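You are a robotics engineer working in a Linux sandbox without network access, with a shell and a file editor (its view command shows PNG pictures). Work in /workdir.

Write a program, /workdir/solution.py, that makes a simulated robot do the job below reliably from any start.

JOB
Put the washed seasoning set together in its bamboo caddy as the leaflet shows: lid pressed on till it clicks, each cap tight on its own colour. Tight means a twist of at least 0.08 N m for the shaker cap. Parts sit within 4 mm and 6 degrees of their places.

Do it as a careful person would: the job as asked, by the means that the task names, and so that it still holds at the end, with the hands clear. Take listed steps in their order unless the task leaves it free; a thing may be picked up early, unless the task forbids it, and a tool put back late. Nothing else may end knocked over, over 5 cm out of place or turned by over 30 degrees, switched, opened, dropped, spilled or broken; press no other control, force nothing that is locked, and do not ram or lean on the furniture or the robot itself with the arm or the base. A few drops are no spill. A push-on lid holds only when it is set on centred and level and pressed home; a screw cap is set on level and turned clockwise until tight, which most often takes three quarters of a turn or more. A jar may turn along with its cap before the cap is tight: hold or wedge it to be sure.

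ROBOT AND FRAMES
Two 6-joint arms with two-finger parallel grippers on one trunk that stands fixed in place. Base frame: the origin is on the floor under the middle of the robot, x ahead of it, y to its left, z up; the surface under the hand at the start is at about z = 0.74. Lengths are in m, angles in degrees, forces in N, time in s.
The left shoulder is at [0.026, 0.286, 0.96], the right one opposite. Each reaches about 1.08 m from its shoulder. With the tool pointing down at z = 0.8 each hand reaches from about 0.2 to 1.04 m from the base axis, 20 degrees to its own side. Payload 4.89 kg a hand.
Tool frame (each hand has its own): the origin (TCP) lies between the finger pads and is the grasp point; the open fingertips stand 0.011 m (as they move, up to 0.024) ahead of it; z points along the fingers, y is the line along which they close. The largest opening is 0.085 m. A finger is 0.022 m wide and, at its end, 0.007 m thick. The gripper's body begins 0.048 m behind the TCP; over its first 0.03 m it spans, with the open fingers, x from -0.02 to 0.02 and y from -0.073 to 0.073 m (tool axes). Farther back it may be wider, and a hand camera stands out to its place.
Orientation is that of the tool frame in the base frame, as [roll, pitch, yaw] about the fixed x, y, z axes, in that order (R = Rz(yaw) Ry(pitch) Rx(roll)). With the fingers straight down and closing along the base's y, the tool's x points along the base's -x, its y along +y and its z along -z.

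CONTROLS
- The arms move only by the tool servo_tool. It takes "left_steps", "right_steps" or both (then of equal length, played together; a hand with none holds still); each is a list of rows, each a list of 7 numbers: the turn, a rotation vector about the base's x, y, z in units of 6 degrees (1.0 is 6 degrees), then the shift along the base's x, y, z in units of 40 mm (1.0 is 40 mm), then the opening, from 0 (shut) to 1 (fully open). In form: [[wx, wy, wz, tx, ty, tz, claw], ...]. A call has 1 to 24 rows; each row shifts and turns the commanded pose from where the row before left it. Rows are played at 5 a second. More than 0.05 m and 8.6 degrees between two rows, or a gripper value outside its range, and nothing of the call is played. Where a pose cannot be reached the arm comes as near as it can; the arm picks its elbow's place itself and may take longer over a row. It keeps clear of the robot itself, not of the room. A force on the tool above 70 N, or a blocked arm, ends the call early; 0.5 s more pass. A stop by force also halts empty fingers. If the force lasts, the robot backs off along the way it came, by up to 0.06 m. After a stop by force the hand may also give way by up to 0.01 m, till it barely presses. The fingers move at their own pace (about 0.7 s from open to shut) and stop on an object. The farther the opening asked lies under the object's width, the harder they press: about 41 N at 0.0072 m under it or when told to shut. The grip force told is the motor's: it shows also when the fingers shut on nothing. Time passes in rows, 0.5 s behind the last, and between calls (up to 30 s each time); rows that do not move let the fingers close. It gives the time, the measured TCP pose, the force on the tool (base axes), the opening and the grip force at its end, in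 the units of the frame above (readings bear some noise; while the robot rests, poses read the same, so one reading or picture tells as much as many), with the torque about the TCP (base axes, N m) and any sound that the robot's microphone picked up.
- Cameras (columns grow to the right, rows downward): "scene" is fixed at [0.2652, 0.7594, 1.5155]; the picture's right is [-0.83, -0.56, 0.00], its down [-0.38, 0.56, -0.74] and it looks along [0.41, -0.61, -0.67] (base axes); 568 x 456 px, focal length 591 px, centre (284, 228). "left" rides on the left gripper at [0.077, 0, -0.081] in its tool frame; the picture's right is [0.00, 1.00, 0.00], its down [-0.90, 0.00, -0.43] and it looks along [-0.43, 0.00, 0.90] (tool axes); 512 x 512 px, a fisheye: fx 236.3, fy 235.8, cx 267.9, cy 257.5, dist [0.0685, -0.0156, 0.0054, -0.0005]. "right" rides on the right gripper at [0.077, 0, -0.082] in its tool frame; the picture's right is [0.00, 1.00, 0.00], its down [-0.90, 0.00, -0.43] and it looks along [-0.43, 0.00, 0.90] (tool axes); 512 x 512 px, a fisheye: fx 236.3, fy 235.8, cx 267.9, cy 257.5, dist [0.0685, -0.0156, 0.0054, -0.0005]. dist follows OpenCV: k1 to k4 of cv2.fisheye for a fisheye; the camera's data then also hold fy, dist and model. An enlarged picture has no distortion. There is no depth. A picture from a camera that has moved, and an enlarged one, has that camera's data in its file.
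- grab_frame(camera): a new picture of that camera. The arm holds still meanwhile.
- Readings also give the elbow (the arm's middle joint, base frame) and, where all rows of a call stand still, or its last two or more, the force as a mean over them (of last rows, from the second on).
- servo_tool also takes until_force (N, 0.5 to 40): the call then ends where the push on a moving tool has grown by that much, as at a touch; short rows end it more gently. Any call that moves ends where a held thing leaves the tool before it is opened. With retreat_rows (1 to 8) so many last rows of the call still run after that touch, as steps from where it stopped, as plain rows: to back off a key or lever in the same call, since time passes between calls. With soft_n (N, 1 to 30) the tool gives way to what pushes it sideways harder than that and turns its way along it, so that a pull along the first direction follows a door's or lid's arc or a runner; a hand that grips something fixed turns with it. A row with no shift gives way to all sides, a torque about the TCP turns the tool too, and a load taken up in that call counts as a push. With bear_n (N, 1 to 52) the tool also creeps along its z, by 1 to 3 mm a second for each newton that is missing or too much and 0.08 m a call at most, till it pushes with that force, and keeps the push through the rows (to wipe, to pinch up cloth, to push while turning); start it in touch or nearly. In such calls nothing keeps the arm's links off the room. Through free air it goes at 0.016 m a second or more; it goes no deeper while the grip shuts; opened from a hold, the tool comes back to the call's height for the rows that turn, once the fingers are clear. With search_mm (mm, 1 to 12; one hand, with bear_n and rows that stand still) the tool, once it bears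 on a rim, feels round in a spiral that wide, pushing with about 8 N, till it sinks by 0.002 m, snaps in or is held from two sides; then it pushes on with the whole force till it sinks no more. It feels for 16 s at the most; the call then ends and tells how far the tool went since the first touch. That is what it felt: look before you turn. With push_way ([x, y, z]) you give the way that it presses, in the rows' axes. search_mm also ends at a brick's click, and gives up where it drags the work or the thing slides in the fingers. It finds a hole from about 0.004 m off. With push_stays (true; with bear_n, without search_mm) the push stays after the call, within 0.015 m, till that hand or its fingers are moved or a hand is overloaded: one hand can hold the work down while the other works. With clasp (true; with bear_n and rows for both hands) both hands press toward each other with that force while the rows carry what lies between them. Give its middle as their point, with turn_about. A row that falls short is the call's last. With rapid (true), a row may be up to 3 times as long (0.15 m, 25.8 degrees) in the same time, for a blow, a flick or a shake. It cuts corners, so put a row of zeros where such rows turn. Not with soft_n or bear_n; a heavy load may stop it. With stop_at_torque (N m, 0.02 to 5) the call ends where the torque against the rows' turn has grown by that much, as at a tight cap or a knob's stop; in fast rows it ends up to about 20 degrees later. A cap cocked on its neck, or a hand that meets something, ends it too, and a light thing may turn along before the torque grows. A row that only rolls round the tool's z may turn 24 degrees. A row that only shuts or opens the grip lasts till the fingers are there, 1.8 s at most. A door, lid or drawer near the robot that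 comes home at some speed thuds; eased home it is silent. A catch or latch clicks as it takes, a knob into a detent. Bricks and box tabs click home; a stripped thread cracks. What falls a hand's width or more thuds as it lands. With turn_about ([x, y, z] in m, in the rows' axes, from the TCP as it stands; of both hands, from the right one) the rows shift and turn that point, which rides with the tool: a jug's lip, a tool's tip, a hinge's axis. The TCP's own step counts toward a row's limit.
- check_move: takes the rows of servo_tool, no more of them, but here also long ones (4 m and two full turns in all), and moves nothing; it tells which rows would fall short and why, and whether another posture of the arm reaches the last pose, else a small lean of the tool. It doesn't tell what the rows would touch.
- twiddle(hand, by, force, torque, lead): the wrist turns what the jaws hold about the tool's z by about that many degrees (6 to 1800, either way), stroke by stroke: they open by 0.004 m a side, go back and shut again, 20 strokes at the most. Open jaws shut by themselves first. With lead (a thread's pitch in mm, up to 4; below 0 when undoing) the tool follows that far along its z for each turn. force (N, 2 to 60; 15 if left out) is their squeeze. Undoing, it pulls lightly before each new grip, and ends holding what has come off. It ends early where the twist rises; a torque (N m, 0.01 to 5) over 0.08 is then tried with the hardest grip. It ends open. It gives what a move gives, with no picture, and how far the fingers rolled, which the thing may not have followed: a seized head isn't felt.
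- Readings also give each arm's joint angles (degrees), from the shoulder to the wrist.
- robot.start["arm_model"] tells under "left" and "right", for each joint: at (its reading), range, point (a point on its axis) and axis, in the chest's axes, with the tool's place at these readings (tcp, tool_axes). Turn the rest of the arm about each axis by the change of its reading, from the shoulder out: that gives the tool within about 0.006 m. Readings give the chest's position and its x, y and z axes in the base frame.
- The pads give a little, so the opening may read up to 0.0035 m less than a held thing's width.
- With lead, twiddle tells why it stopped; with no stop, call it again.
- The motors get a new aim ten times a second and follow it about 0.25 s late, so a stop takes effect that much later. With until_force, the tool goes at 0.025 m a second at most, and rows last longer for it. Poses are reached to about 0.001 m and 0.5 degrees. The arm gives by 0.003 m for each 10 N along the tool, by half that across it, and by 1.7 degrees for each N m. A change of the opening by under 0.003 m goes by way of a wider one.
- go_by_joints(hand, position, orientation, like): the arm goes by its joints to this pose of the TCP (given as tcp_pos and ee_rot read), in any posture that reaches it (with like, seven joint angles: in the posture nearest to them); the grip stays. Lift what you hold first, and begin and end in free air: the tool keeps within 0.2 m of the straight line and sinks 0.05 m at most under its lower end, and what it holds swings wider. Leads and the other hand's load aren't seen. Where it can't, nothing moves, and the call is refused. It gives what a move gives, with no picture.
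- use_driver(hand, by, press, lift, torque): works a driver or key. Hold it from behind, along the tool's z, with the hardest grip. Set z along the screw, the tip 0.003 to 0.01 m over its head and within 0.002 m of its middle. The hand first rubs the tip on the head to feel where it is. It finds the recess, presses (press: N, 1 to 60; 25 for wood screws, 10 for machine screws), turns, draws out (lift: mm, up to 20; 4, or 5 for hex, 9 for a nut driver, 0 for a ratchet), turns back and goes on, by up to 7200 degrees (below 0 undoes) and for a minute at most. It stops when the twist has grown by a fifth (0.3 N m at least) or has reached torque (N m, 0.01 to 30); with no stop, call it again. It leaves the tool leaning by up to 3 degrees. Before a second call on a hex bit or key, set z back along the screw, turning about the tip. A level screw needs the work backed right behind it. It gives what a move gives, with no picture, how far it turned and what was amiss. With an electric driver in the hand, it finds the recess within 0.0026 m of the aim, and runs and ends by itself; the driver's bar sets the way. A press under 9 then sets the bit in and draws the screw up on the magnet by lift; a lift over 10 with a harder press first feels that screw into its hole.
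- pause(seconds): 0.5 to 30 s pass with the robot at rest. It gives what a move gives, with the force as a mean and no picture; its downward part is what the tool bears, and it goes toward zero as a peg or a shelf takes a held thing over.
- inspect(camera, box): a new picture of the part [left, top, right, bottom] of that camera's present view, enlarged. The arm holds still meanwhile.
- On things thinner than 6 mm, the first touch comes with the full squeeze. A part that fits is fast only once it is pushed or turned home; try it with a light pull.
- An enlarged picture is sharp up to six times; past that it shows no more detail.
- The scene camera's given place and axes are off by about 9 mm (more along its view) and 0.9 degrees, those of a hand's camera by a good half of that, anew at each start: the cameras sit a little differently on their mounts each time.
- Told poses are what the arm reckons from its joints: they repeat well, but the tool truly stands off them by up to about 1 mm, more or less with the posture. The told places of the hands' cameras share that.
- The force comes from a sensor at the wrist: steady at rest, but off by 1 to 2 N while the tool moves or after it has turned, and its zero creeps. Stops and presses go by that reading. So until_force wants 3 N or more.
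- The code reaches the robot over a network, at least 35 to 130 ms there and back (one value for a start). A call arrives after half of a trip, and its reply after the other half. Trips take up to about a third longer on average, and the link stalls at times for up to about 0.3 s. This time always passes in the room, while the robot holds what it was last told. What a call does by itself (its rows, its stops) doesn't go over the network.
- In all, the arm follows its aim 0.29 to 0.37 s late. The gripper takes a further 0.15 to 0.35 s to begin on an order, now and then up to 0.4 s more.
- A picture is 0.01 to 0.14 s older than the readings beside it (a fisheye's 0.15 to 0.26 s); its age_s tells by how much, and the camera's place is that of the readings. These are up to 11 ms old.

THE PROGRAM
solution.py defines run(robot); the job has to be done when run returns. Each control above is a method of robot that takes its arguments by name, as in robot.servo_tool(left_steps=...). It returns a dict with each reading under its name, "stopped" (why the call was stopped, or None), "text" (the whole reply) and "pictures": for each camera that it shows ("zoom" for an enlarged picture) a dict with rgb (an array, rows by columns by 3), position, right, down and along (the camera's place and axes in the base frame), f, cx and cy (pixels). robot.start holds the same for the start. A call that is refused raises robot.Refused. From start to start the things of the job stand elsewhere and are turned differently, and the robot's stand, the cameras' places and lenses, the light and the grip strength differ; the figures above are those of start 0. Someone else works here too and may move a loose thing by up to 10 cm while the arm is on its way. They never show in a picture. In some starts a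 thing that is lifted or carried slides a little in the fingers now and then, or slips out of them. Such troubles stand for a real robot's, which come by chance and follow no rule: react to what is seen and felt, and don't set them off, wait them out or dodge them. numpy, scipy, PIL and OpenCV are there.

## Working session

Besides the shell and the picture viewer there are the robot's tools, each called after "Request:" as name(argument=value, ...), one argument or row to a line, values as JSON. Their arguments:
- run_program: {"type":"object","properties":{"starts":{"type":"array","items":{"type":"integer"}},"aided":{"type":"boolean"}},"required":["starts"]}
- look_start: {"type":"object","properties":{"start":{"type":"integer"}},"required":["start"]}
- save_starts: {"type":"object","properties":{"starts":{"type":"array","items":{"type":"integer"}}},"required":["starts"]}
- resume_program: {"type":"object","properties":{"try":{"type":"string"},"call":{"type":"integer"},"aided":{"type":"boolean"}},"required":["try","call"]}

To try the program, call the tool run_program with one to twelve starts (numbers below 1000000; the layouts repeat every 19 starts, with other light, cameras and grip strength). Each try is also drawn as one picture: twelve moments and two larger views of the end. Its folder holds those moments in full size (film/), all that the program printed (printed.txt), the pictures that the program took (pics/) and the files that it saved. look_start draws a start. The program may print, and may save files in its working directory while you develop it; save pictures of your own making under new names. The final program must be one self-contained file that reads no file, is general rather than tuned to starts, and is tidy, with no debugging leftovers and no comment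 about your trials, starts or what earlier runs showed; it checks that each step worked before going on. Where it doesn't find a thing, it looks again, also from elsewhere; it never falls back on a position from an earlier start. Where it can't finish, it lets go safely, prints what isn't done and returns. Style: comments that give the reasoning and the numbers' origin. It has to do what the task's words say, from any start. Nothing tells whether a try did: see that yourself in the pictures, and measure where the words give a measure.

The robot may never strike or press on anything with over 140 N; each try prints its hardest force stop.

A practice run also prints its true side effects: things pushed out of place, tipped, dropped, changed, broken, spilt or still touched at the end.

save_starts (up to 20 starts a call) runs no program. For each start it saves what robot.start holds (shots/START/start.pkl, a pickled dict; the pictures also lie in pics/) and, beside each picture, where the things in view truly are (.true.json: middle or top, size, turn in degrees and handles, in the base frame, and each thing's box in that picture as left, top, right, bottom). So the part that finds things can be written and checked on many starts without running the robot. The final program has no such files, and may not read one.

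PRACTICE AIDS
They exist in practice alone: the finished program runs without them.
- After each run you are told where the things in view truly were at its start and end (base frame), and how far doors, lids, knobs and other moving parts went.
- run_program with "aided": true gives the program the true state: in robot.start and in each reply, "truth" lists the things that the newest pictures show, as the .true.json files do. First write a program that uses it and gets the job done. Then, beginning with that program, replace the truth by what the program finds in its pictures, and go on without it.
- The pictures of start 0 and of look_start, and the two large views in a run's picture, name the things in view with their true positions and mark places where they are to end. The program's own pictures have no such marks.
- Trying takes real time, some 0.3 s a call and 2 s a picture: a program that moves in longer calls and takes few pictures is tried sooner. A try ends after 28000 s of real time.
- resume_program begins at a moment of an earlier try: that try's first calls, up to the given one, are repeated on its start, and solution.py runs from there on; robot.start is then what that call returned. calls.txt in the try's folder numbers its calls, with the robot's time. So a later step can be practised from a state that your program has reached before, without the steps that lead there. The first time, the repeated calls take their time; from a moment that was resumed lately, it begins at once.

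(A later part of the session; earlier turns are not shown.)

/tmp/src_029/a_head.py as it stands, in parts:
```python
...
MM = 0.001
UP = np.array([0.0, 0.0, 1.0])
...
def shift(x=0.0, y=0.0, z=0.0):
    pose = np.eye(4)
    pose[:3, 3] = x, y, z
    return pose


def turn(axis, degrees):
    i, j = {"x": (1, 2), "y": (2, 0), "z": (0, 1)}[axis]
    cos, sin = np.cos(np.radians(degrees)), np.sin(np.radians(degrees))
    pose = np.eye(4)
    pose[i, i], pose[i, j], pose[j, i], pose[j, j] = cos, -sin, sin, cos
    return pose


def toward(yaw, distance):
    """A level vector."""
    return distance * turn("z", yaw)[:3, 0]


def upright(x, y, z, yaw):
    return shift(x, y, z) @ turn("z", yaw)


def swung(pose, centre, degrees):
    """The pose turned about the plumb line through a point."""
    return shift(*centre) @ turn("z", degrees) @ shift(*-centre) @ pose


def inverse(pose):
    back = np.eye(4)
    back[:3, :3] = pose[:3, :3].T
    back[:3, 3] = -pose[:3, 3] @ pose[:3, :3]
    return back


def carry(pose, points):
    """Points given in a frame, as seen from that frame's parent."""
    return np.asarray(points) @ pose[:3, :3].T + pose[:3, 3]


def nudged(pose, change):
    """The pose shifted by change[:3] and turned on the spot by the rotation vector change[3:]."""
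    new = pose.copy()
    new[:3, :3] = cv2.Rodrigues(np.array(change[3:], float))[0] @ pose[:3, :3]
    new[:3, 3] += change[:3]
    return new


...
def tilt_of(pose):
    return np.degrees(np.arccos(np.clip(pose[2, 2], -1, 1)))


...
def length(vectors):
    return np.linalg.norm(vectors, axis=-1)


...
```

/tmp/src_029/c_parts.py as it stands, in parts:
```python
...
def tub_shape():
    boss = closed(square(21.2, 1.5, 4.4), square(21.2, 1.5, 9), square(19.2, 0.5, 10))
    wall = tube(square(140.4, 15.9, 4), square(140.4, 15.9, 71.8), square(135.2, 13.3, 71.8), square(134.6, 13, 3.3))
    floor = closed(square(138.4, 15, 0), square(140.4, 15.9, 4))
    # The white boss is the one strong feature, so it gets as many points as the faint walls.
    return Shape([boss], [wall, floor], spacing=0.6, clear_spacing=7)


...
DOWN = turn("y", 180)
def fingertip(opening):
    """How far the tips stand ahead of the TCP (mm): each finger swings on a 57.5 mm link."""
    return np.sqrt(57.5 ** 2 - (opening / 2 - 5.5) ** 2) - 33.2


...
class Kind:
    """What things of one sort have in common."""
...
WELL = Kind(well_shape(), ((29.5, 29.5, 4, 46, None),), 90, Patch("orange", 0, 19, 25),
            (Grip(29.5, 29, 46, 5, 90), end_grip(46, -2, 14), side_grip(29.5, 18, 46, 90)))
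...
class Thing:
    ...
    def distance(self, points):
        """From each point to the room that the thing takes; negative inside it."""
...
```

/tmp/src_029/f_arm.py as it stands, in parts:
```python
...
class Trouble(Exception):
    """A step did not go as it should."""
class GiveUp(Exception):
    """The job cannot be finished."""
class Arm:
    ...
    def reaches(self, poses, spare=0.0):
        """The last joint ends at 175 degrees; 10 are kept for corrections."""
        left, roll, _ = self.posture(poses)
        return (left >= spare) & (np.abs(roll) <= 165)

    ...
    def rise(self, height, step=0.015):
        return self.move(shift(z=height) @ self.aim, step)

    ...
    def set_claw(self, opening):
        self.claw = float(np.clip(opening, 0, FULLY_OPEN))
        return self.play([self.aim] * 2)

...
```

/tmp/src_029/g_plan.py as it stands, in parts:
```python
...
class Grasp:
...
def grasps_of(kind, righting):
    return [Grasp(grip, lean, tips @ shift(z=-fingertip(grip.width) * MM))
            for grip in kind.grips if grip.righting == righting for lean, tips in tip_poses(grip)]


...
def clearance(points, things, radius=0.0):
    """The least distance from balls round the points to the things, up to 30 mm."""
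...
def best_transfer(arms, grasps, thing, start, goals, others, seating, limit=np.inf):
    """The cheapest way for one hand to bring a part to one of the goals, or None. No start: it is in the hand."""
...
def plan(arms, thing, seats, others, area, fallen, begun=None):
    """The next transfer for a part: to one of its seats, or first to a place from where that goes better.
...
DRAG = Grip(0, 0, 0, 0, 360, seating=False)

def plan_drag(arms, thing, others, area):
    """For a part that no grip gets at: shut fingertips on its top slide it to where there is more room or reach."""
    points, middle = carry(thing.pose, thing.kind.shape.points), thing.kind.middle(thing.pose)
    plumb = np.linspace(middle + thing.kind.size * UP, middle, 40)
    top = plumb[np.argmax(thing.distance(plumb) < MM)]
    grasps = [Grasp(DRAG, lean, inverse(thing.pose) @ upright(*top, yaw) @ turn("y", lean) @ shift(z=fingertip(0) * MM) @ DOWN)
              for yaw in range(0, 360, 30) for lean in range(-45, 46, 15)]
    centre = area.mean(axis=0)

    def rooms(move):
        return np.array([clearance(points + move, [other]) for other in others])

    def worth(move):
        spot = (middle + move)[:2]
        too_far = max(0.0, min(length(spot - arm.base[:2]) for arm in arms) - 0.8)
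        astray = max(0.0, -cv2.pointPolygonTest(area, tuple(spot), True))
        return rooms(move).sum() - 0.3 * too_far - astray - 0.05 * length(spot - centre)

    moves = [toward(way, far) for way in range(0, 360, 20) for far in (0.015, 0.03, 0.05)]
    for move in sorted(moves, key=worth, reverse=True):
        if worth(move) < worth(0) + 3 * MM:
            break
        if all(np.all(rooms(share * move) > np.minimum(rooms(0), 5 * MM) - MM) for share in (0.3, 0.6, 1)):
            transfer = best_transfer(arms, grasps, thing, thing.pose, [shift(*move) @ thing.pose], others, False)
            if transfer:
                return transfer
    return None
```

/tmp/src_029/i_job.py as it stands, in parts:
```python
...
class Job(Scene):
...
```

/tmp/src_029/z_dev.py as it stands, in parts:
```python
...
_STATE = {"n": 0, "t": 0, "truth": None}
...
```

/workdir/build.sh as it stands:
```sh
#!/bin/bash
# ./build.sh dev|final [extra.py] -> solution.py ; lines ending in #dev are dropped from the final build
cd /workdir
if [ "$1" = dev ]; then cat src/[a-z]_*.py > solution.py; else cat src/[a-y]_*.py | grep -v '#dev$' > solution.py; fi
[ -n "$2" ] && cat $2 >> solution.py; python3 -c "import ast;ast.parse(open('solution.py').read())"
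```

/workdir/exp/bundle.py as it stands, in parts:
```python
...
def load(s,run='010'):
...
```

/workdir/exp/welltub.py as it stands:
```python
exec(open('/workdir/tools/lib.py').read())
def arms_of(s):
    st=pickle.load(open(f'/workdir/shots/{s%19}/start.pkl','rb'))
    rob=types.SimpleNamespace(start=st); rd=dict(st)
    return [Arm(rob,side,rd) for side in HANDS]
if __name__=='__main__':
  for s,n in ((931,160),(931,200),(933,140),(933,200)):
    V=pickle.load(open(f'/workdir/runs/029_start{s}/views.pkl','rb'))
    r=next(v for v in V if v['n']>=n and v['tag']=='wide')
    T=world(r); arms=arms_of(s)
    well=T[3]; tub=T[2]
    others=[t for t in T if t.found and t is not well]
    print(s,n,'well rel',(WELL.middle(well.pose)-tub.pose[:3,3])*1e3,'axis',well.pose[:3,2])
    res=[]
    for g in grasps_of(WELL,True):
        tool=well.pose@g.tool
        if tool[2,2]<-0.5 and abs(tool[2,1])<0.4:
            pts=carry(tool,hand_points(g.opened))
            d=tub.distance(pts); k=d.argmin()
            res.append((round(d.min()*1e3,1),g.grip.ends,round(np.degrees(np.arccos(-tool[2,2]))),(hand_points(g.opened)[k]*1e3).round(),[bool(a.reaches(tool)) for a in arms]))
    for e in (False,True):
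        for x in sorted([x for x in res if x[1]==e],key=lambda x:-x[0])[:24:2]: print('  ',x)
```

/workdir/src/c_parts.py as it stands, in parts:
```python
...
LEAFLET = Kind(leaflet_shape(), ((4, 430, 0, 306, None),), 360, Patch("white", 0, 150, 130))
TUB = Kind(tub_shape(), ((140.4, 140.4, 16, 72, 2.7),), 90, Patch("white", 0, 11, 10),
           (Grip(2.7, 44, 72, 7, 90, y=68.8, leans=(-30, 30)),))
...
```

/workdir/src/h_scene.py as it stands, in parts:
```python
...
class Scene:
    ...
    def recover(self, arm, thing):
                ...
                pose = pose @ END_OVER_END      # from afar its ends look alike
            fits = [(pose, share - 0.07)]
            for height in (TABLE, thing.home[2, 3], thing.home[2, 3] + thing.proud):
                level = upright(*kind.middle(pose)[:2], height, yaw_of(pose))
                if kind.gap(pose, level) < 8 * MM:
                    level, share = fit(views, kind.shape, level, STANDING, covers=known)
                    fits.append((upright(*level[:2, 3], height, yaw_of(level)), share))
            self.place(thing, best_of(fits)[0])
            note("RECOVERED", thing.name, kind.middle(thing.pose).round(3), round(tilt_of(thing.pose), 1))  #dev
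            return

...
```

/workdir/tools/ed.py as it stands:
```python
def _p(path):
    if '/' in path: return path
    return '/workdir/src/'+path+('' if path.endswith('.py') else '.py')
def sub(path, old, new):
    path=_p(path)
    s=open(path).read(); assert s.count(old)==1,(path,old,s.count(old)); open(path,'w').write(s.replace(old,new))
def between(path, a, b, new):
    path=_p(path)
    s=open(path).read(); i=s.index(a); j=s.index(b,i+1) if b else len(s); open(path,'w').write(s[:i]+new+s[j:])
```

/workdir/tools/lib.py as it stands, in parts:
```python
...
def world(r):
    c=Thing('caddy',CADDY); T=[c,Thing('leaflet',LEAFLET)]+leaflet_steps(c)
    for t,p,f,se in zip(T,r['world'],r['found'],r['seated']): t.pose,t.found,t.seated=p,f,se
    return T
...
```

```bash
cd /workdir && export OMP_NUM_THREADS=1 OPENBLAS_NUM_THREADS=1 && python3 - <<'EOF'
import sys; sys.path.insert(0,'tools')
from ed import *
sub('c_parts','''TUB = Kind(tub_shape(), ((140.4, 140.4, 16, 72, 2.7),), 90,''','''TUB = Kind(tub_shape(), ((140.4, 140.4, 16, 72, 2.7), (21.2, 21.2, 1.5, 10, None)), 90,''')
between('g_plan','def plan_drag(',None,'''def plan_drag(arms, thing, others, area):
    """For a part that no grip gets at: shut fingertips on its top slide it.

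    It goes to where a grip fits, or else to where there is more room or reach.
    """
    points, middle = carry(thing.pose, thing.kind.shape.points), thing.kind.middle(thing.pose)
    plumb = np.linspace(middle + thing.kind.size * UP, middle, 40)
    top = inverse(thing.pose) @ shift(*plumb[np.argmax(thing.distance(plumb) < MM)])
    touches = [Grasp(DRAG, lean, top @ turn("z", yaw) @ turn("y", lean) @ shift(z=fingertip(0) * MM) @ DOWN)
               for yaw in range(0, 360, 30) for lean in range(-45, 46, 15)]
    grasps = grasps_of(thing.kind, tilt_of(thing.pose) > 70)

    def rooms(move):
        return np.array([clearance(points + move, [other]) for other in others])

    def worth(move):
        spot, pose = (middle + move)[:2], shift(*move) @ thing.pose
        too_far = max(0.0, min(length(spot - arm.base[:2]) for arm in arms) - 0.8)
        astray = max(0.0, -cv2.pointPolygonTest(area, tuple(spot), True))
        lift = best_transfer(arms, grasps, thing, pose, [pose], others, False)
        gain = 0.2 - lift.cost * MM if lift else 0.0
        return gain + rooms(move).sum() - 0.3 * too_far - astray - 0.05 * length(spot - area.mean(axis=0))

    least_room, least_worth = np.minimum(rooms(0), 2 * MM) - MM, worth(np.zeros(3)) + 3 * MM
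    moves = [toward(way, far) for way in range(0, 360, 15) for far in (0.01, 0.02, 0.03, 0.04, 0.05)]
    moves = [(worth(move), move) for move in moves
             if all(np.all(rooms(share * move) > least_room) for share in (0.3, 0.6, 1))]
    for _, move in sorted((item for item in moves if item[0] > least_worth), key=lambda item: -item[0]):
        if transfer := best_transfer(arms, touches, thing, thing.pose, [shift(*move) @ thing.pose], others, False):
            return transfer
    return None

''')
EOF
cat > exp/welltub2.py <<'EOF'
__name__='x'; exec(open('/workdir/exp/welltub.py').read())
rng=np.random.default_rng(int(sys.argv[2]))
s=int(sys.argv[1]); n={931:160,933:140}[s]
V=pickle.load(open(f'/workdir/runs/029_start{s}/views.pkl','rb'))
r=next(v for v in V if v['n']>=n and v['tag']=='wide')
T=world(r); arms=arms_of(s)
well=T[3]; tub=T[2]
others=[t for t in T if t.found and t is not well]
first=next(v for v in V if all(v['found'])); area=cv2.convexHull(np.float32([p[:2,3] for p in first['world'][2:]]))[:,0]
for trial in range(int(sys.argv[3])):
    while True:
        x,y=rng.uniform(-0.055,0.055,2); yaw=rng.uniform(0,360)
        well.pose=tub.pose@upright(x,y,0.004+0.01475,yaw)@turn('y',90)@shift(z=-0.023)
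        pts=carry(well.pose,WELL.shape.points)
        if tub.distance(pts).min()>0 and np.abs(carry(inverse(tub.pose),pts)[:,:2]).max()<0.068: break
    out=[(round(x*1e3),round(y*1e3),round(yaw)%180)]
    t0=time.time()
    for k in range(4):
        p=plan(arms,well,[],others,area,True)
        if p: out.append(('GRASP',p.arm.side,p.grasp.grip.ends,round(p.cost))); break
        d=plan_drag(arms,well,others,area)
        if not d: out.append('STUCK'); break
        well.pose=d.goal; out.append((carry(inverse(tub.pose),WELL.middle(well.pose))[:2]*1e3).round().tolist())
    print(out,round(time.time()-t0),flush=True)
EOF
(timeout 500 python3 exp/welltub2.py 931 0 14 > /tmp/a.txt 2>&1 &) ; timeout 500 python3 exp/welltub2.py 933 1 14 > /tmp/b.txt 2>&1; sleep 5; cat /tmp/a.txt /tmp/b.txt; tail -c 300 src/g_plan.py | cat -A | tail -4; head -2 src/h_scene.py
```

```text
[(15, -25, 15), [18.0, -35.0], [-2.0, -30.0], ('GRASP', 'right', True, 50)] 55
[(-36, 40, 15), [-29.0, 33.0], 'STUCK'] 31
[(-41, 19, 53), [-32.0, 21.0], 'STUCK'] 35
[(-2, 43, 156), [-31.0, 35.0], [-36.0, 16.0], 'STUCK'] 45
[(-46, 37, 103), [-35.0, -2.0], ('GRASP', 'right', True, 56)] 23
[(-29, 41, 21), [-29.0, 31.0], 'STUCK'] 19
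[(-18, -38, 162), [-27.0, -34.0], 'STUCK'] 31
[(33, -30, 19), [3.0, -30.0], ('GRASP', 'right', True, 55)] 26
[(-7, 50, 0), [-2.0, 41.0], ('GRASP', 'left', True, 44)] 21
[(49, -4, 93), [41.0, 1.0], ('GRASP', 'right', True, 42)] 30
[(35, -2, 84), ('GRASP', 'right', True, 45)] 9
[(-19, 32, 109), [-38.0, 27.0], [-30.0, -2.0], ('GRASP', 'left', True, 54)] 30
[(-5, -40, 145), [-24.0, -35.0], 'STUCK'] 35
[(-33, -26, 90), [-40.0, 3.0], ('GRASP', 'left', True, 47)] 26
[(-25, -37, 169), 'STUCK'] 17
[(-39, 35, 66), [-39.0, -15.0], [-34.0, -34.0], 'STUCK'] 42
[(32, -34, 109), 'STUCK'] 16
[(40, 41, 170), [1.0, 31.0], ('GRASP', 'left', True, 41)] 18
[(24, 37, 101), [35.0, -2.0], ('GRASP', 'right', True, 51)] 12
[(-28, 30, 76), [-36.0, 1.0], ('GRASP', 'left', True, 55)] 14
[(-37, -14, 114), [-27.0, -31.0], 'STUCK'] 26
[(21, -35, 143), [31.0, -35.0], 'STUCK'] 25
[(40, 15, 112), [40.0, -35.0], [30.0, 3.0], ('GRASP', 'right', True, 55)] 30
[(-47, -27, 95), [-32.0, -1.0], ('GRASP', 'left', True, 42)] 25
[(22, -41, 135), [-27.0, -28.0], 'STUCK'] 30
        if transfer := best_transfer(arms, touches, thing, thing.pose, [shift(*move) @ thing.pose], others, False):$
            return transfer$
    return None$
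$
# ---------------------------------------------------------------- knowing where things are
```

```bash
cd /workdir && export OMP_NUM_THREADS=1 OPENBLAS_NUM_THREADS=1 && sed -n 1,117p src/a_head.py
```

```text
"""Assembles the seasoning set in its bamboo caddy.

The leaflet's order: tub, dipper well, four corner cups, dipper, seal frame, lid (pressed till it
clicks), three shakers, and on each the cap of its colour (turned till it is tight).

The parts fit with about 1 mm of play, which is finer than the cameras' told places. So each hand's
camera is first calibrated on the caddy. Things are then picked out by colour, and located by
fitting the edges of their shapes to enlarged pictures. Each part is looked at before it is taken,
in the hand over its seat, and after it has been let go; it is lowered by feel. A part that is out
of upright reach is taken with a leaning hand, or handed over by way of the table. A part that has
been moved or has fallen is looked for again, stood up if need be, and the step is repeated.

Lengths are in m and angles in degrees, unless something else is said.
"""

import collections
import contextlib
import functools
import itertools
from dataclasses import dataclass, replace

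import cv2
import numpy as np
from scipy.optimize import least_squares
from scipy.spatial.transform import Rotation

MM = 0.001
UP = np.array([0.0, 0.0, 1.0])
HANDS = ("left", "right")


# ---------------------------------------------------------------- poses (4 x 4 matrices)

def shift(x=0.0, y=0.0, z=0.0):
    pose = np.eye(4)
    pose[:3, 3] = x, y, z
    return pose


def turn(axis, degrees):
    i, j = {"x": (1, 2), "y": (2, 0), "z": (0, 1)}[axis]
    cos, sin = np.cos(np.radians(degrees)), np.sin(np.radians(degrees))
    pose = np.eye(4)
    pose[i, i], pose[i, j], pose[j, i], pose[j, j] = cos, -sin, sin, cos
    return pose


def toward(yaw, distance):
    """A level vector."""
    return distance * turn("z", yaw)[:3, 0]


def upright(x, y, z, yaw):
    return shift(x, y, z) @ turn("z", yaw)


def swung(pose, centre, degrees):
    """The pose turned about the plumb line through a point."""
    return shift(*centre) @ turn("z", degrees) @ shift(*-centre) @ pose


def inverse(pose):
    back = np.eye(4)
    back[:3, :3] = pose[:3, :3].T
    back[:3, 3] = -pose[:3, 3] @ pose[:3, :3]
    return back


def carry(pose, points):
    """Points given in a frame, as seen from that frame's parent."""
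    return np.asarray(points) @ pose[:3, :3].T + pose[:3, 3]


def nudged(pose, change):
    """The pose shifted by change[:3] and turned on the spot by the rotation vector change[3:]."""
    new = pose.copy()
    new[:3, :3] = cv2.Rodrigues(np.array(change[3:], float))[0] @ pose[:3, :3]
    new[:3, 3] += change[:3]
    return new


def change_between(old, new):
    spin = Rotation.from_matrix(new[:3, :3] @ old[:3, :3].T).as_rotvec()
    return np.r_[new[:3, 3] - old[:3, 3], spin]


def spin_between(one, other):
    """The rotation vector that takes one direction to the other by the shortest way."""
    axis = np.cross(one, other)
    return unit(axis) * np.arctan2(length(axis), np.dot(one, other))


def yaw_of(pose):
    return np.degrees(np.arctan2(pose[1, 0] - pose[0, 1], pose[0, 0] + pose[1, 1]))


def tilt_of(pose):
    return np.degrees(np.arccos(np.clip(pose[2, 2], -1, 1)))


def wrapped(degrees, period=360.0):
    return (degrees + period / 2) % period - period / 2


def length(vectors):
    return np.linalg.norm(vectors, axis=-1)


def unit(vectors):
    return vectors / (length(vectors)[..., None] + 1e-15)


def apart(one, other):
    """Horizontal distance between two poses."""
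    return length(one[:2, 3] - other[:2, 3])
```

```bash
cd /workdir && export OMP_NUM_THREADS=1 OPENBLAS_NUM_THREADS=1 && python3 - <<'EOF'
import sys; sys.path.insert(0,'tools')
from ed import *
between('g_plan','def plan_drag(',None,'''def plan_drag(arms, thing, others, area):
    """For a part that no grip gets at: shut fingertips on its top slide and turn it.

    It goes to where a grip fits, or else to where there is more room or reach.
    """
    kind, middle = thing.kind, thing.kind.middle(thing.pose)
    plumb = np.linspace(middle + kind.size * UP, middle, 40)
    top = inverse(thing.pose) @ shift(*plumb[np.argmax(thing.distance(plumb) < MM)])
    touches = [Grasp(DRAG, lean, top @ turn("z", yaw) @ turn("y", lean) @ shift(z=fingertip(0) * MM) @ DOWN)
               for yaw in range(0, 360, 30) for lean in range(-45, 46, 15)]

    def moved(way, far, angle):
        return shift(*toward(way, far)) @ swung(thing.pose, middle, angle)

    def rooms(pose):
        points = carry(pose, kind.shape.points)
        return np.array([clearance(points, [other]) for other in others])

    def worth(pose):
        spot = kind.middle(pose)[:2]
        too_far = max(0.0, min(length(spot - arm.base[:2]) for arm in arms) - 0.8)
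        astray = max(0.0, -cv2.pointPolygonTest(area, tuple(spot), True))
        lift = best_transfer(arms, grasps_of(kind, tilt_of(pose) > 70), thing, pose, [pose], others, False)
        gain = 0.2 - lift.cost * MM if lift else 0.0
        return gain + rooms(pose).sum() - 0.3 * too_far - astray - 0.05 * length(spot - area.mean(axis=0))

    least_room, least_worth = np.minimum(rooms(thing.pose), 2 * MM) - MM, worth(thing.pose) + 3 * MM
    moves = itertools.product(range(0, 360, 20), (0.01, 0.02, 0.035, 0.05), (0, -35, 35))
    goals = [moved(way, far, angle) for way, far, angle in moves
             if all(np.all(rooms(moved(way, share * far, share * angle)) > least_room) for share in (0.3, 0.6, 1))]
    worths = np.array([worth(goal) for goal in goals])
    transfers = (best_transfer(arms, touches, thing, thing.pose, [goals[k]], others, False)
                 for k in np.argsort(-worths) if worths[k] > least_worth)
    return next(filter(None, transfers), None)


''')
EOF
(timeout 560 python3 exp/welltub2.py 931 0 14 > /tmp/a.txt 2>&1 &) ; timeout 560 python3 exp/welltub2.py 933 1 14 > /tmp/b.txt 2>&1; sleep 5; cat /tmp/a.txt /tmp/b.txt
```

```text
[(15, -25, 15), [-5.0, -29.0], ('GRASP', 'right', True, 56)] 86
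[(-36, 40, 15), [-1.0, 34.0], ('GRASP', 'left', True, 56)] 24
[(-41, 19, 53), [-34.0, 0.0], ('GRASP', 'right', True, 41)] 22
[(-2, 43, 156), [-2.0, 33.0], ('GRASP', 'left', True, 47)] 20
[(-46, 37, 103), [-33.0, 21.0], [-33.0, 1.0], ('GRASP', 'right', True, 48)] 34
[(-29, 41, 21), [-29.0, 31.0], 'STUCK'] 29
[(-18, -38, 162), [-27.0, -34.0], 'STUCK'] 31
[(33, -30, 19), [24.0, -35.0], [4.0, -31.0], ('GRASP', 'right', True, 55)] 41
[(-7, 50, 0), [-0.0, 42.0], ('GRASP', 'left', True, 44)] 19
[(49, -4, 93), [41.0, 1.0], ('GRASP', 'right', True, 42)] 23
[(35, -2, 84), ('GRASP', 'right', True, 45)] 7
[(34, 7, 104), [31.0, -3.0], ('GRASP', 'right', True, 56)] 24
[(-10, 35, 46), [0.0, 33.0], ('GRASP', 'left', True, 43)] 21
[(10, 38, 52), [-24.0, 32.0], [-4.0, 29.0], ('GRASP', 'left', True, 59)] 37
[(-19, 32, 109), [-38.0, 28.0], [-38.0, -22.0], [-32.0, -3.0], ('GRASP', 'left', True, 54)] 107
[(-5, -40, 145), [4.0, -35.0], ('GRASP', 'right', True, 41)] 23
[(-33, -26, 90), [-41.0, -31.0], [-29.0, 2.0], ('GRASP', 'left', True, 42)] 35
[(-25, -37, 169), 'STUCK'] 15
[(-39, 35, 66), [-39.0, 0.0], ('GRASP', 'left', True, 55)] 19
[(32, -34, 109), 'STUCK'] 14
[(40, 41, 170), [40.0, -9.0], [28.0, -41.0], [-22.0, -33.0], [-2.0, -36.0]] 46
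[(24, 37, 101), [36.0, 4.0], ('GRASP', 'right', True, 59)] 16
[(-28, 30, 76), [-28.0, -20.0], [-28.0, -30.0], [2.0, -48.0], ('GRASP', 'right', True, 54)] 51
[(-37, -14, 114), [-30.0, -33.0], [4.0, -39.0], ('GRASP', 'right', True, 55)] 39
[(21, -35, 143), [1.0, -39.0], ('GRASP', 'right', True, 41)] 23
[(40, 15, 112), [34.0, -4.0], ('GRASP', 'right', True, 59)] 20
[(-47, -27, 95), [-37.0, -28.0], 'STUCK'] 32
[(22, -41, 135), [-27.0, -32.0], [-19.0, -37.0], [1.0, -34.0], ('GRASP', 'right', True, 41)] 65
```

```bash
cd /workdir && export OMP_NUM_THREADS=1 OPENBLAS_NUM_THREADS=1 && python3 - <<'EOF'
import sys; sys.path.insert(0,'tools')
from ed import *
sub('g_plan','(0.01, 0.02, 0.035, 0.05), (0, -35, 35))','(0.01, 0.02, 0.03, 0.04, 0.05), (0, -30, 30))')
EOF
cat > exp/intub.py <<'EOF'


# Test harness: lets go of one small part low over the tub, off its middle, and ends once that part is seated.
_line_up0, _bring0 = Job.line_up, Job.bring


def _line_up(self, transfer):
    _line_up0(self, transfer)
    if transfer.seat is not None and self.parts.index(transfer.thing) == _STATE["victim"] and not _STATE.get("done"):
        _STATE["done"] = True
        rng, arm = _STATE["rng"], transfer.arm
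        off = self.parts[0].pose[:3, 3] - transfer.goal[:3, 3] + toward(rng.uniform(0, 360), rng.uniform(0.03, 0.042))
        spin = toward(rng.uniform(0, 360), np.radians(35)) + [0, 0, rng.uniform(-0.7, 0.7)]
        goal = nudged(arm.aim, np.r_[off[0], off[1], 0.035, spin])
        if not arm.reaches(goal):
            goal = nudged(arm.aim, np.r_[off[0], off[1], 0.035, -spin])
        arm.rise(0.035)
        arm.move(goal)
        arm.set_claw(transfer.grasp.opened + 5)
        arm.rise(0.03)
        arm.set_claw(0)
        raise Trouble("TEST DROP")


def _bring(self, part):
    if part is not None and self.parts.index(part) > _STATE["last"]:
        raise GiveUp("TEST OVER")
    _bring0(self, part)


_run0 = _run


def _run(robot):
    _STATE["rng"] = np.random.default_rng(int(robot.start["pictures"]["left"]["rgb"].sum()))
    _STATE["victim"], _STATE["last"] = 1, 1
    Job.line_up, Job.bring = _line_up, _bring
    _run0(robot)
EOF
./build.sh dev exp/intub.py; (timeout 400 python3 exp/welltub2.py 931 0 10 > /tmp/a.txt 2>&1 &) ; timeout 400 python3 exp/welltub2.py 933 1 10 > /tmp/b.txt 2>&1; sleep 5; cat /tmp/a.txt /tmp/b.txt
```

```text
[(15, -25, 15), [-2.0, -35.0], ('GRASP', 'right', True, 55)] 38
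[(-36, 40, 15), [4.0, 33.0], ('GRASP', 'right', True, 56)] 33
[(-41, 19, 53), [-34.0, 0.0], ('GRASP', 'right', True, 41)] 33
[(-2, 43, 156), [-2.0, 33.0], ('GRASP', 'left', True, 43)] 27
[(-46, 37, 103), [-32.0, -1.0], ('GRASP', 'right', True, 43)] 22
[(-29, 41, 21), [1.0, 36.0], ('GRASP', 'left', True, 43)] 24
[(-18, -38, 162), [2.0, -35.0], ('GRASP', 'right', True, 54)] 31
[(33, -30, 19), [24.0, -35.0], [4.0, -31.0], ('GRASP', 'right', True, 55)] 54
[(-7, 50, 0), [-0.0, 42.0], ('GRASP', 'left', True, 44)] 24
[(-19, 32, 109), [-38.0, 28.0], [-38.0, -2.0], ('GRASP', 'left', True, 60)] 42
[(-5, -40, 145), [1.0, -33.0], ('GRASP', 'right', True, 41)] 31
[(-33, -26, 90), [-33.0, 4.0], ('GRASP', 'left', True, 45)] 30
[(-25, -37, 169), 'STUCK'] 20
[(-39, 35, 66), [-39.0, -15.0], [-32.0, 4.0], ('GRASP', 'left', True, 55)] 42
[(32, -34, 109), [32.0, -4.0], ('GRASP', 'right', True, 56)] 24
[(40, 41, 170), [0.0, 35.0], ('GRASP', 'left', True, 41)] 18
[(24, 37, 101), [38.0, -1.0], ('GRASP', 'right', True, 57)] 20
[(-28, 30, 76), [-28.0, -20.0], [-35.0, -2.0], ('GRASP', 'left', True, 54)] 42
[(-37, -14, 114), [-37.0, -34.0], 'STUCK'] 35
```

Request:
run_program(
  starts=[938,939,940,941,942,943,944,945],
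)

```text
start 938: the program ran to its end; ended at 653 s after 343 calls; force stops 0; side effects: none; picture: runs/030_start938/film.png
truly, at the start (base frame, m): clear tub middle [0.86, 0.205, 0.776], turned -94.0 degrees; dipper well middle [0.636, -0.098, 0.763], turned -100.0 degrees; corner cup middle [0.917, -0.235, 0.765], turned 76.0 degrees; corner cup middle [0.581, -0.485, 0.765], turned -68.0 degrees; corner cup middle [0.741, -0.236, 0.765], turned 91.0 degrees; corner cup middle [0.709, -0.351, 0.765], turned 107.0 degrees; little dipper middle [0.79, -0.319, 0.77], turned 82.0 degrees; seal frame middle [0.649, 0.161, 0.745], turned -91.0 degrees; chilli shaker middle [0.781, -0.484, 0.78], turned 171.0 degrees; cumin shaker middle [0.8, -0.385, 0.78], turned 164.0 degrees; peppercorn shaker middle [0.897, -0.382, 0.78], turned 133.0 degrees; tub lid middle [0.774, 0.438, 0.756], turned -133.0 degrees; shaker cap middle [0.601, -0.308, 0.748], turned -33.0 degrees; shaker cap middle [0.65, -0.025, 0.748], turned -32.0 degrees; shaker cap middle [0.568, -0.124, 0.748], turned 136.0 degrees; bamboo caddy middle [0.79, -0.053, 0.752], turned -90.0 degrees
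truly, at the end (base frame, m): clear tub middle [0.789, -0.015, 0.784], turned -90.0 degrees; dipper well middle [0.79, -0.016, 0.775], turned -90.0 degrees; corner cup middle [0.917, -0.235, 0.765], turned 76.0 degrees; corner cup middle [0.581, -0.485, 0.765], turned -68.0 degrees; corner cup middle [0.741, -0.236, 0.765], turned 91.0 degrees; corner cup middle [0.709, -0.351, 0.765], turned 107.0 degrees; little dipper middle [0.79, -0.319, 0.77], turned 82.0 degrees; seal frame middle [0.649, 0.161, 0.745], turned -91.0 degrees; chilli shaker middle [0.781, -0.484, 0.78], turned 171.0 degrees; cumin shaker middle [0.8, -0.385, 0.78], turned 164.0 degrees; peppercorn shaker middle [0.897, -0.382, 0.78], turned 133.0 degrees; tub lid middle [0.774, 0.438, 0.756], turned -133.0 degrees; shaker cap middle [0.601, -0.308, 0.748], turned -33.0 degrees; shaker cap middle [0.65, -0.025, 0.748], turned -32.0 degrees; shaker cap middle [0.568, -0.124, 0.748], turned 136.0 degrees
Trouble: TEST DROP.
Stopped: TEST OVER. Not done: corner cup, corner cup, corner cup, corner cup, dipper, seal frame, lid, green shaker, yellow shaker, red shaker, green cap, yellow cap, red cap.

start 939: the program ran to its end; ended at 396 s after 238 calls; force stops 0; side effects: none; picture: runs/030_start939/film.png
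truly, at the start (base frame, m): clear tub middle [0.976, 0.323, 0.776], turned 137.0 degrees; dipper well middle [0.73, 0.067, 0.763], turned 51.0 degrees; corner cup middle [1.009, -0.256, 0.765], turned 39.0 degrees; corner cup middle [0.651, -0.148, 0.765], turned 91.0 degrees; corner cup middle [0.834, -0.129, 0.765], turned 101.0 degrees; corner cup middle [0.758, -0.293, 0.765], turned -65.0 degrees; little dipper middle [0.748, 0.01, 0.77], turned 140.0 degrees; seal frame middle [0.731, 0.314, 0.745], turned -102.0 degrees; chilli shaker middle [1.024, -0.426, 0.78], turned -43.0 degrees; cumin shaker middle [0.865, -0.331, 0.78], turned -94.0 degrees; peppercorn shaker middle [0.736, -0.39, 0.78], turned -21.0 degrees; tub lid middle [0.924, 0.584, 0.756], turned 75.0 degrees; shaker cap middle [0.931, -0.156, 0.748], turned -22.0 degrees; shaker cap middle [0.744, -0.133, 0.748], turned -2.0 degrees; shaker cap middle [0.671, -0.301, 0.748], turned -156.0 degrees
truly, at the end (base frame, m): clear tub middle [0.891, 0.085, 0.784], turned 90.0 degrees; dipper well middle [0.891, 0.084, 0.775], turned 0.0 degrees; corner cup middle [1.009, -0.256, 0.765], turned 39.0 degrees; corner cup middle [0.651, -0.148, 0.765], turned 91.0 degrees; corner cup middle [0.834, -0.129, 0.765], turned 101.0 degrees; corner cup middle [0.758, -0.293, 0.765], turned -65.0 degrees; little dipper middle [0.748, 0.01, 0.77], turned 140.0 degrees; seal frame middle [0.731, 0.314, 0.745], turned -102.0 degrees; chilli shaker middle [1.024, -0.426, 0.78], turned -43.0 degrees; cumin shaker middle [0.865, -0.331, 0.78], turned -94.0 degrees; peppercorn shaker middle [0.736, -0.39, 0.78], turned -21.0 degrees; tub lid middle [0.924, 0.584, 0.756], turned 75.0 degrees; shaker cap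 middle [0.931, -0.156, 0.748], turned -22.0 degrees; shaker cap middle [0.744, -0.133, 0.748], turned -2.0 degrees; shaker cap middle [0.671, -0.301, 0.748], turned -156.0 degrees
Trouble: the tub is not where it was.
Trouble: TEST DROP.
Stopped: TEST OVER. Not done: corner cup, corner cup, corner cup, corner cup, dipper, seal frame, lid, green shaker, yellow shaker, red shaker, green cap, yellow cap, red cap.

start 940: the program ran to its end; ended at 469 s after 245 calls; force stops 0; side effects: none; picture: runs/030_start940/film.png
truly, at the start (base frame, m): clear tub middle [0.841, 0.277, 0.776], turned -69.0 degrees; dipper well middle [0.572, 0.036, 0.763], turned 152.0 degrees; corner cup middle [0.667, -0.328, 0.765], turned -125.0 degrees; corner cup middle [0.838, -0.134, 0.765], turned 51.0 degrees; corner cup middle [0.682, -0.171, 0.765], turned 11.0 degrees; corner cup middle [0.601, -0.05, 0.765], turned 178.0 degrees; little dipper middle [0.932, 0.04, 0.77], turned 89.0 degrees; seal frame middle [0.633, 0.267, 0.745], turned -89.0 degrees; chilli shaker middle [0.845, -0.286, 0.78], turned 41.0 degrees; cumin shaker middle [0.953, -0.314, 0.78], turned 27.0 degrees; peppercorn shaker middle [0.732, -0.495, 0.78], turned 45.0 degrees; tub lid middle [0.677, 0.475, 0.756], turned 106.0 degrees; shaker cap middle [0.932, -0.187, 0.748], turned -161.0 degrees; shaker cap middle [0.563, -0.154, 0.748], turned 100.0 degrees; shaker cap middle [0.581, -0.226, 0.748], turned 67.0 degrees; bamboo caddy middle [0.79, 0.047, 0.752], turned -90.0 degrees
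truly, at the end (base frame, m): clear tub middle [0.79, 0.085, 0.784], turned -90.0 degrees; dipper well middle [0.79, 0.085, 0.775], turned -180.0 degrees; corner cup middle [0.667, -0.328, 0.765], turned -125.0 degrees; corner cup middle [0.838, -0.134, 0.765], turned 51.0 degrees; corner cup middle [0.682, -0.171, 0.765], turned 11.0 degrees; corner cup middle [0.601, -0.05, 0.765], turned 178.0 degrees; little dipper middle [0.932, 0.04, 0.77], turned 89.0 degrees; seal frame middle [0.633, 0.267, 0.745], turned -89.0 degrees; chilli shaker middle [0.845, -0.286, 0.78], turned 41.0 degrees; cumin shaker middle [0.953, -0.314, 0.78], turned 27.0 degrees; peppercorn shaker middle [0.732, -0.495, 0.78], turned 45.0 degrees; tub lid middle [0.677, 0.475, 0.756], turned 106.0 degrees; shaker cap middle [0.932, -0.187, 0.748], turned -161.0 degrees; shaker cap middle [0.563, -0.154, 0.748], turned 100.0 degrees; shaker cap middle [0.581, -0.226, 0.748], turned 67.0 degrees
Trouble: TEST DROP.
Trouble: the dipper well needs another grasp.
Stopped: TEST OVER. Not done: corner cup, corner cup, corner cup, corner cup, dipper, seal frame, lid, green shaker, yellow shaker, red shaker, green cap, yellow cap, red cap.

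start 941: the program ran to its end; ended at 420 s after 241 calls; force stops 0; side effects: none; picture: runs/030_start941/film.png
truly, at the start (base frame, m): clear tub middle [0.864, 0.399, 0.776], turned -91.0 degrees; dipper well middle [0.931, 0.013, 0.763], turned 25.0 degrees; corner cup middle [0.931, -0.074, 0.765], turned -163.0 degrees; corner cup middle [0.752, -0.315, 0.765], turned -90.0 degrees; corner cup middle [0.806, -0.208, 0.765], turned -162.0 degrees; corner cup middle [0.687, -0.182, 0.765], turned 46.0 degrees; little dipper middle [0.653, 0.214, 0.77], turned -170.0 degrees; seal frame middle [0.687, 0.413, 0.745], turned 2.0 degrees; chilli shaker middle [0.562, -0.271, 0.78], turned 35.0 degrees; cumin shaker middle [0.568, -0.065, 0.78], turned -105.0 degrees; peppercorn shaker middle [0.616, 0.098, 0.78], turned -89.0 degrees; tub lid middle [0.659, 0.626, 0.756], turned -142.0 degrees; shaker cap middle [0.773, -0.093, 0.748], turned 42.0 degrees; shaker cap middle [0.933, -0.318, 0.748], turned 178.0 degrees; shaker cap middle [0.593, 0.184, 0.748], turned 18.0 degrees; bamboo caddy middle [0.79, 0.147, 0.752], turned -90.0 degrees
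truly, at the end (base frame, m): clear tub middle [0.79, 0.184, 0.784], turned -90.0 degrees; dipper well middle [0.79, 0.183, 0.775], turned 0.0 degrees; corner cup middle [0.931, -0.074, 0.765], turned -163.0 degrees; corner cup middle [0.752, -0.315, 0.765], turned -90.0 degrees; corner cup middle [0.806, -0.208, 0.765], turned -162.0 degrees; corner cup middle [0.687, -0.182, 0.765], turned 46.0 degrees; little dipper middle [0.653, 0.214, 0.77], turned -170.0 degrees; seal frame middle [0.687, 0.413, 0.745], turned 2.0 degrees; chilli shaker middle [0.562, -0.271, 0.78], turned 35.0 degrees; cumin shaker middle [0.568, -0.065, 0.78], turned -105.0 degrees; peppercorn shaker middle [0.616, 0.098, 0.78], turned -89.0 degrees; tub lid middle [0.659, 0.626, 0.756], turned -142.0 degrees; shaker cap middle [0.773, -0.093, 0.748], turned 42.0 degrees; shaker cap middle [0.933, -0.318, 0.748], turned 178.0 degrees; shaker cap middle [0.593, 0.184, 0.748], turned 18.0 degrees; bamboo caddy middle [0.79, 0.147, 0.752], turned -90.0 degrees
Trouble: the tub is not where it was.
Trouble: TEST DROP.
Stopped: TEST OVER. Not done: corner cup, corner cup, corner cup, corner cup, dipper, seal frame, lid, green shaker, yellow shaker, red shaker, green cap, yellow cap, red cap.

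start 942: the program ran to its end; ended at 386 s after 222 calls; force stops 0; side effects: none; picture: runs/030_start942/film.png
truly, at the start (base frame, m): clear tub middle [0.8, 0.323, 0.776], turned -95.0 degrees; dipper well middle [0.582, 0.083, 0.763], turned 170.0 degrees; corner cup middle [0.822, -0.074, 0.765], turned -85.0 degrees; corner cup middle [0.931, -0.297, 0.765], turned -86.0 degrees; corner cup middle [0.616, -0.142, 0.765], turned 29.0 degrees; corner cup middle [0.555, -0.312, 0.765], turned 179.0 degrees; little dipper middle [0.558, -0.026, 0.77], turned 82.0 degrees; seal frame middle [0.604, 0.328, 0.745], turned -92.0 degrees; chilli shaker middle [1.01, -0.186, 0.78], turned 85.0 degrees; cumin shaker middle [0.652, -0.325, 0.78], turned 24.0 degrees; peppercorn shaker middle [0.846, -0.413, 0.78], turned 66.0 degrees; tub lid middle [0.814, 0.555, 0.756], turned -118.0 degrees; shaker cap middle [0.645, -0.012, 0.748], turned 63.0 degrees; shaker cap middle [0.735, -0.104, 0.748], turned -77.0 degrees; shaker cap middle [0.893, -0.15, 0.748], turned -9.0 degrees; bamboo caddy middle [0.79, 0.097, 0.752], turned -90.0 degrees
truly, at the end (base frame, m): clear tub middle [0.79, 0.134, 0.784], turned -90.0 degrees; dipper well middle [0.79, 0.134, 0.775], turned -91.0 degrees; corner cup middle [0.822, -0.074, 0.765], turned -85.0 degrees; corner cup middle [0.931, -0.297, 0.765], turned -86.0 degrees; corner cup middle [0.616, -0.142, 0.765], turned 29.0 degrees; corner cup middle [0.555, -0.312, 0.765], turned 179.0 degrees; little dipper middle [0.558, -0.026, 0.77], turned 82.0 degrees; seal frame middle [0.604, 0.328, 0.745], turned -92.0 degrees; chilli shaker middle [1.01, -0.186, 0.78], turned 85.0 degrees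; cumin shaker middle [0.652, -0.325, 0.78], turned 24.0 degrees; peppercorn shaker middle [0.846, -0.413, 0.78], turned 66.0 degrees; tub lid middle [0.814, 0.555, 0.756], turned -118.0 degrees; shaker cap middle [0.645, -0.012, 0.748], turned 63.0 degrees; shaker cap middle [0.735, -0.104, 0.748], turned -77.0 degrees; shaker cap middle [0.893, -0.15, 0.748], turned -9.0 degrees
Trouble: TEST DROP.
Stopped: TEST OVER. Not done: corner cup, corner cup, corner cup, corner cup, dipper, seal frame, lid, green shaker, yellow shaker, red shaker, green cap, yellow cap, red cap.

start 943: the program ran to its end; ended at 709 s after 352 calls; force stops 0; side effects: none; picture: runs/030_start943/film.png
truly, at the start (base frame, m): clear tub middle [0.859, 0.317, 0.776], turned -56.0 degrees; dipper well middle [0.678, 0.033, 0.763], turned 56.0 degrees; corner cup middle [0.919, -0.16, 0.765], turned -127.0 degrees; corner cup middle [0.75, -0.471, 0.765], turned 47.0 degrees; corner cup middle [0.816, -0.164, 0.765], turned -174.0 degrees; corner cup middle [0.678, -0.156, 0.765], turned -98.0 degrees; little dipper middle [0.728, -0.28, 0.77], turned -133.0 degrees; seal frame middle [0.657, 0.338, 0.745], turned 74.0 degrees; chilli shaker middle [0.691, -0.374, 0.78], turned 101.0 degrees; cumin shaker middle [0.898, -0.43, 0.78], turned 71.0 degrees; peppercorn shaker middle [0.882, -0.337, 0.78], turned -156.0 degrees; tub lid middle [0.724, 0.555, 0.756], turned -178.0 degrees; shaker cap middle [0.629, -0.066, 0.748], turned -91.0 degrees; shaker cap middle [0.641, -0.269, 0.748], turned -46.0 degrees; shaker cap middle [0.814, -0.253, 0.748], turned 53.0 degrees; bamboo caddy middle [0.84, 0.047, 0.752], turned -90.0 degrees
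truly, at the end (base frame, m): clear tub middle [0.84, 0.084, 0.784], turned -90.0 degrees; dipper well middle [0.84, 0.085, 0.775], turned 90.0 degrees; corner cup middle [0.919, -0.16, 0.765], turned -127.0 degrees; corner cup middle [0.75, -0.471, 0.765], turned 47.0 degrees; corner cup middle [0.816, -0.164, 0.765], turned -174.0 degrees; corner cup middle [0.678, -0.156, 0.765], turned -98.0 degrees; little dipper middle [0.728, -0.28, 0.77], turned -133.0 degrees; seal frame middle [0.657, 0.338, 0.745], turned 74.0 degrees; chilli shaker middle [0.691, -0.374, 0.78], turned 101.0 degrees; cumin shaker middle [0.898, -0.43, 0.78], turned 71.0 degrees; peppercorn shaker middle [0.882, -0.337, 0.78], turned -156.0 degrees; tub lid middle [0.724, 0.555, 0.756], turned -178.0 degrees; shaker cap middle [0.629, -0.066, 0.748], turned -91.0 degrees; shaker cap middle [0.641, -0.269, 0.748], turned -46.0 degrees; shaker cap middle [0.814, -0.253, 0.748], turned 53.0 degrees
Trouble: TEST DROP.
Trouble: the dipper well needs another grasp.
Stopped: TEST OVER. Not done: corner cup, corner cup, corner cup, corner cup, dipper, seal frame, lid, green shaker, yellow shaker, red shaker, green cap, yellow cap, red cap.

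start 944: the program ran to its end; ended at 495 s after 263 calls; force stops 0; side effects: none; picture: runs/030_start944/film.png
truly, at the start (base frame, m): clear tub middle [0.787, 0.264, 0.776], turned 90.0 degrees; dipper well middle [0.62, -0.031, 0.763], turned -172.0 degrees; corner cup middle [0.858, -0.14, 0.765], turned -120.0 degrees; corner cup middle [0.801, -0.443, 0.765], turned -78.0 degrees; corner cup middle [0.628, 0.056, 0.765], turned -73.0 degrees; corner cup middle [0.737, -0.228, 0.765], turned 135.0 degrees; little dipper middle [0.59, -0.153, 0.77], turned 170.0 degrees; seal frame middle [0.603, 0.278, 0.745], turned 76.0 degrees; chilli shaker middle [0.618, -0.345, 0.78], turned -73.0 degrees; cumin shaker middle [0.636, -0.095, 0.78], turned -104.0 degrees; peppercorn shaker middle [0.712, -0.385, 0.78], turned -88.0 degrees; tub lid middle [0.925, 0.47, 0.756], turned 94.0 degrees; shaker cap middle [0.722, -0.127, 0.748], turned 132.0 degrees; shaker cap middle [0.899, -0.33, 0.748], turned -103.0 degrees; shaker cap middle [0.637, -0.452, 0.748], turned -119.0 degrees; bamboo caddy middle [0.79, 0.047, 0.752], turned -90.0 degrees
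truly, at the end (base frame, m): clear tub middle [0.791, 0.085, 0.784], turned 90.0 degrees; dipper well middle [0.791, 0.085, 0.775], turned -180.0 degrees; corner cup middle [0.858, -0.14, 0.765], turned -120.0 degrees; corner cup middle [0.801, -0.443, 0.765], turned -78.0 degrees; corner cup middle [0.628, 0.056, 0.765], turned -73.0 degrees; corner cup middle [0.737, -0.228, 0.765], turned 135.0 degrees; little dipper middle [0.59, -0.153, 0.77], turned 170.0 degrees; seal frame middle [0.603, 0.278, 0.745], turned 76.0 degrees; chilli shaker middle [0.618, -0.345, 0.78], turned -73.0 degrees; cumin shaker middle [0.636, -0.095, 0.78], turned -104.0 degrees; peppercorn shaker middle [0.712, -0.385, 0.78], turned -88.0 degrees; tub lid middle [0.925, 0.47, 0.756], turned 94.0 degrees; shaker cap middle [0.722, -0.127, 0.748], turned 132.0 degrees; shaker cap middle [0.899, -0.33, 0.748], turned -103.0 degrees; shaker cap middle [0.637, -0.452, 0.748], turned -119.0 degrees
Trouble: TEST DROP.
Trouble: the dipper well needs another grasp.
Trouble: the dipper well needs another grasp.
Stopped: TEST OVER. Not done: corner cup, corner cup, corner cup, corner cup, dipper, seal frame, lid, green shaker, yellow shaker, red shaker, green cap, yellow cap, red cap.

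start 945: the program ran to its end; ended at 334 s after 195 calls; force stops 0; side effects: none; picture: runs/030_start945/film.png
truly, at the start (base frame, m): clear tub middle [0.869, 0.379, 0.776], turned 82.0 degrees; dipper well middle [0.656, 0.079, 0.763], turned -164.0 degrees; corner cup middle [0.734, -0.043, 0.765], turned 172.0 degrees; corner cup middle [0.634, -0.364, 0.765], turned -56.0 degrees; corner cup middle [0.949, -0.149, 0.765], turned -76.0 degrees; corner cup middle [0.793, -0.222, 0.765], turned 99.0 degrees; little dipper middle [0.642, 0.015, 0.77], turned 126.0 degrees; seal frame middle [0.627, 0.361, 0.745], turned -86.0 degrees; chilli shaker middle [0.636, -0.179, 0.78], turned 7.0 degrees; cumin shaker middle [0.59, -0.054, 0.78], turned 169.0 degrees; peppercorn shaker middle [0.773, -0.123, 0.78], turned -15.0 degrees; tub lid middle [0.68, 0.591, 0.756], turned -105.0 degrees; shaker cap middle [0.708, -0.118, 0.748], turned -16.0 degrees; shaker cap middle [0.602, 0.174, 0.748], turned -106.0 degrees; shaker cap middle [0.576, 0.022, 0.748], turned 175.0 degrees; bamboo caddy middle [0.79, 0.147, 0.752], turned -90.0 degrees
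truly, at the end (base frame, m): clear tub middle [0.79, 0.185, 0.784], turned 90.0 degrees; dipper well middle [0.79, 0.185, 0.775], turned 180.0 degrees; corner cup middle [0.734, -0.043, 0.765], turned 172.0 degrees; corner cup middle [0.634, -0.364, 0.765], turned -56.0 degrees; corner cup middle [0.949, -0.149, 0.765], turned -76.0 degrees; corner cup middle [0.793, -0.222, 0.765], turned 99.0 degrees; little dipper middle [0.642, 0.015, 0.77], turned 126.0 degrees; seal frame middle [0.627, 0.361, 0.745], turned -86.0 degrees; chilli shaker middle [0.636, -0.179, 0.78], turned 7.0 degrees; cumin shaker middle [0.59, -0.054, 0.78], turned 169.0 degrees; peppercorn shaker middle [0.773, -0.123, 0.78], turned -15.0 degrees; tub lid middle [0.68, 0.591, 0.756], turned -105.0 degrees; shaker cap middle [0.708, -0.118, 0.748], turned -16.0 degrees; shaker cap middle [0.602, 0.174, 0.748], turned -106.0 degrees; shaker cap middle [0.576, 0.022, 0.748], turned 175.0 degrees; bamboo caddy middle [0.79, 0.147, 0.752], turned -90.0 degrees
Trouble: TEST DROP.
Stopped: TEST OVER. Not done: corner cup, corner cup, corner cup, corner cup, dipper, seal frame, lid, green shaker, yellow shaker, red shaker, green cap, yellow cap, red cap.
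```

```bash
cd /workdir && for s in 938 939 940 941 942 943 944 945; do echo == $s; grep "RECOVERED dipper\|PLAN dipper" runs/030_start$s/log.txt | sed 's/dipper well//' | cut -d']' -f2- | tr '\n' ';' | sed 's/RECOVERED/R/g;s/PLAN/P/g'; echo; done
```

```text
== 938
 P  left 0 29.5 True 0; R  [ 0.81  -0.029  0.771] 79.4; P  left 0 0 False 1; R  [ 0.809 -0.032  0.77 ] 79.7; P  right 0 0 False 1; R  [ 0.801 -0.036  0.771] 89.7; P  left 0 0 False 0; R  [ 0.797 -0.039  0.77 ] 89.7; P  left 0 0 False 0; R  [ 0.794 -0.039  0.77 ] 89.9; P  right 90 46 False 54; P  right -40 29.5 False 53; P  right 140 29.5 False 53; P  right -40 29.5 False 53; P  left 0 29.5 True 1;
== 939
 P  left 0 29.5 True 1; R  [0.891 0.128 0.767] 89.2; P  left 90 46 False 60; P  left 50 29.5 False 53; P  left 0 29.5 True 1;
== 940
 P  left 0 29.5 True 1; R  [0.818 0.105 0.767] 89.8; P  left 0 0 False 0; R  [0.822 0.089 0.768] 89.9; P  right 90 46 False 62; P  left 0 0 False 0; R  [0.816 0.084 0.767] 89.7; P  left 90 46 False 41; P  right -40 29.5 False 53; P  left 0 29.5 True 1;
== 941
 P  left 15 29.5 True 17; R  [0.8   0.228 0.767] 89.1; P  left 0 0 False 5; R  [0.792 0.223 0.767] 89.8; P  left 90 46 False 56; P  right -40 29.5 False 53; P  left 0 29.5 True 1;
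== 942
 P  left 0 29.5 True 0; R  [0.797 0.169 0.767] 89.9; P  left 0 0 False 1; R  [0.789 0.164 0.767] 89.8; P  left 90 46 False 41; P  right 50 29.5 False 52; P  left 0 29.5 True 1;
== 943
 P  left 0 29.5 True 1; R  [0.874 0.044 0.771] 89.6; P  left 0 0 False 1; R  [0.856 0.05  0.767] 89.2; P  left 0 0 False 0; R  [0.831 0.057 0.767] 89.4; P  left 0 0 False 0; R  [0.84  0.051 0.766] 89.7; P  left 90 46 False 54; P  left 0 0 False 0; R  [0.807 0.054 0.766] 89.6; P  right 0 0 False 0; R  [0.829 0.054 0.767] 90.0; P  left 0 0 False 0; R  [0.837 0.055 0.767] 89.9; P  left 90 46 False 51; P  left -40 29.5 False 52; P  left 140 29.5 False 52; P  left 50 29.5 False 53; P  left 0 29.5 True 0;
== 944
 P  right 0 29.5 True 1; R  [0.771 0.11  0.768] 89.9; P  right 0 0 False 1; R  [0.784 0.116 0.767] 89.8; P  left 90 46 False 64; P  left 0 0 False 1; R  [0.789 0.122 0.768] 89.5; P  left 90 46 False 37; P  left 50 29.5 False 53; P  right -50 29.5 False 66; P  left 0 29.5 True 1;
== 945
 P  left 0 29.5 True 1; R  [0.788 0.208 0.77 ] 89.4; P  left 90 46 False 66; P  left -40 29.5 False 53; P  left 0 29.5 True 0;
```

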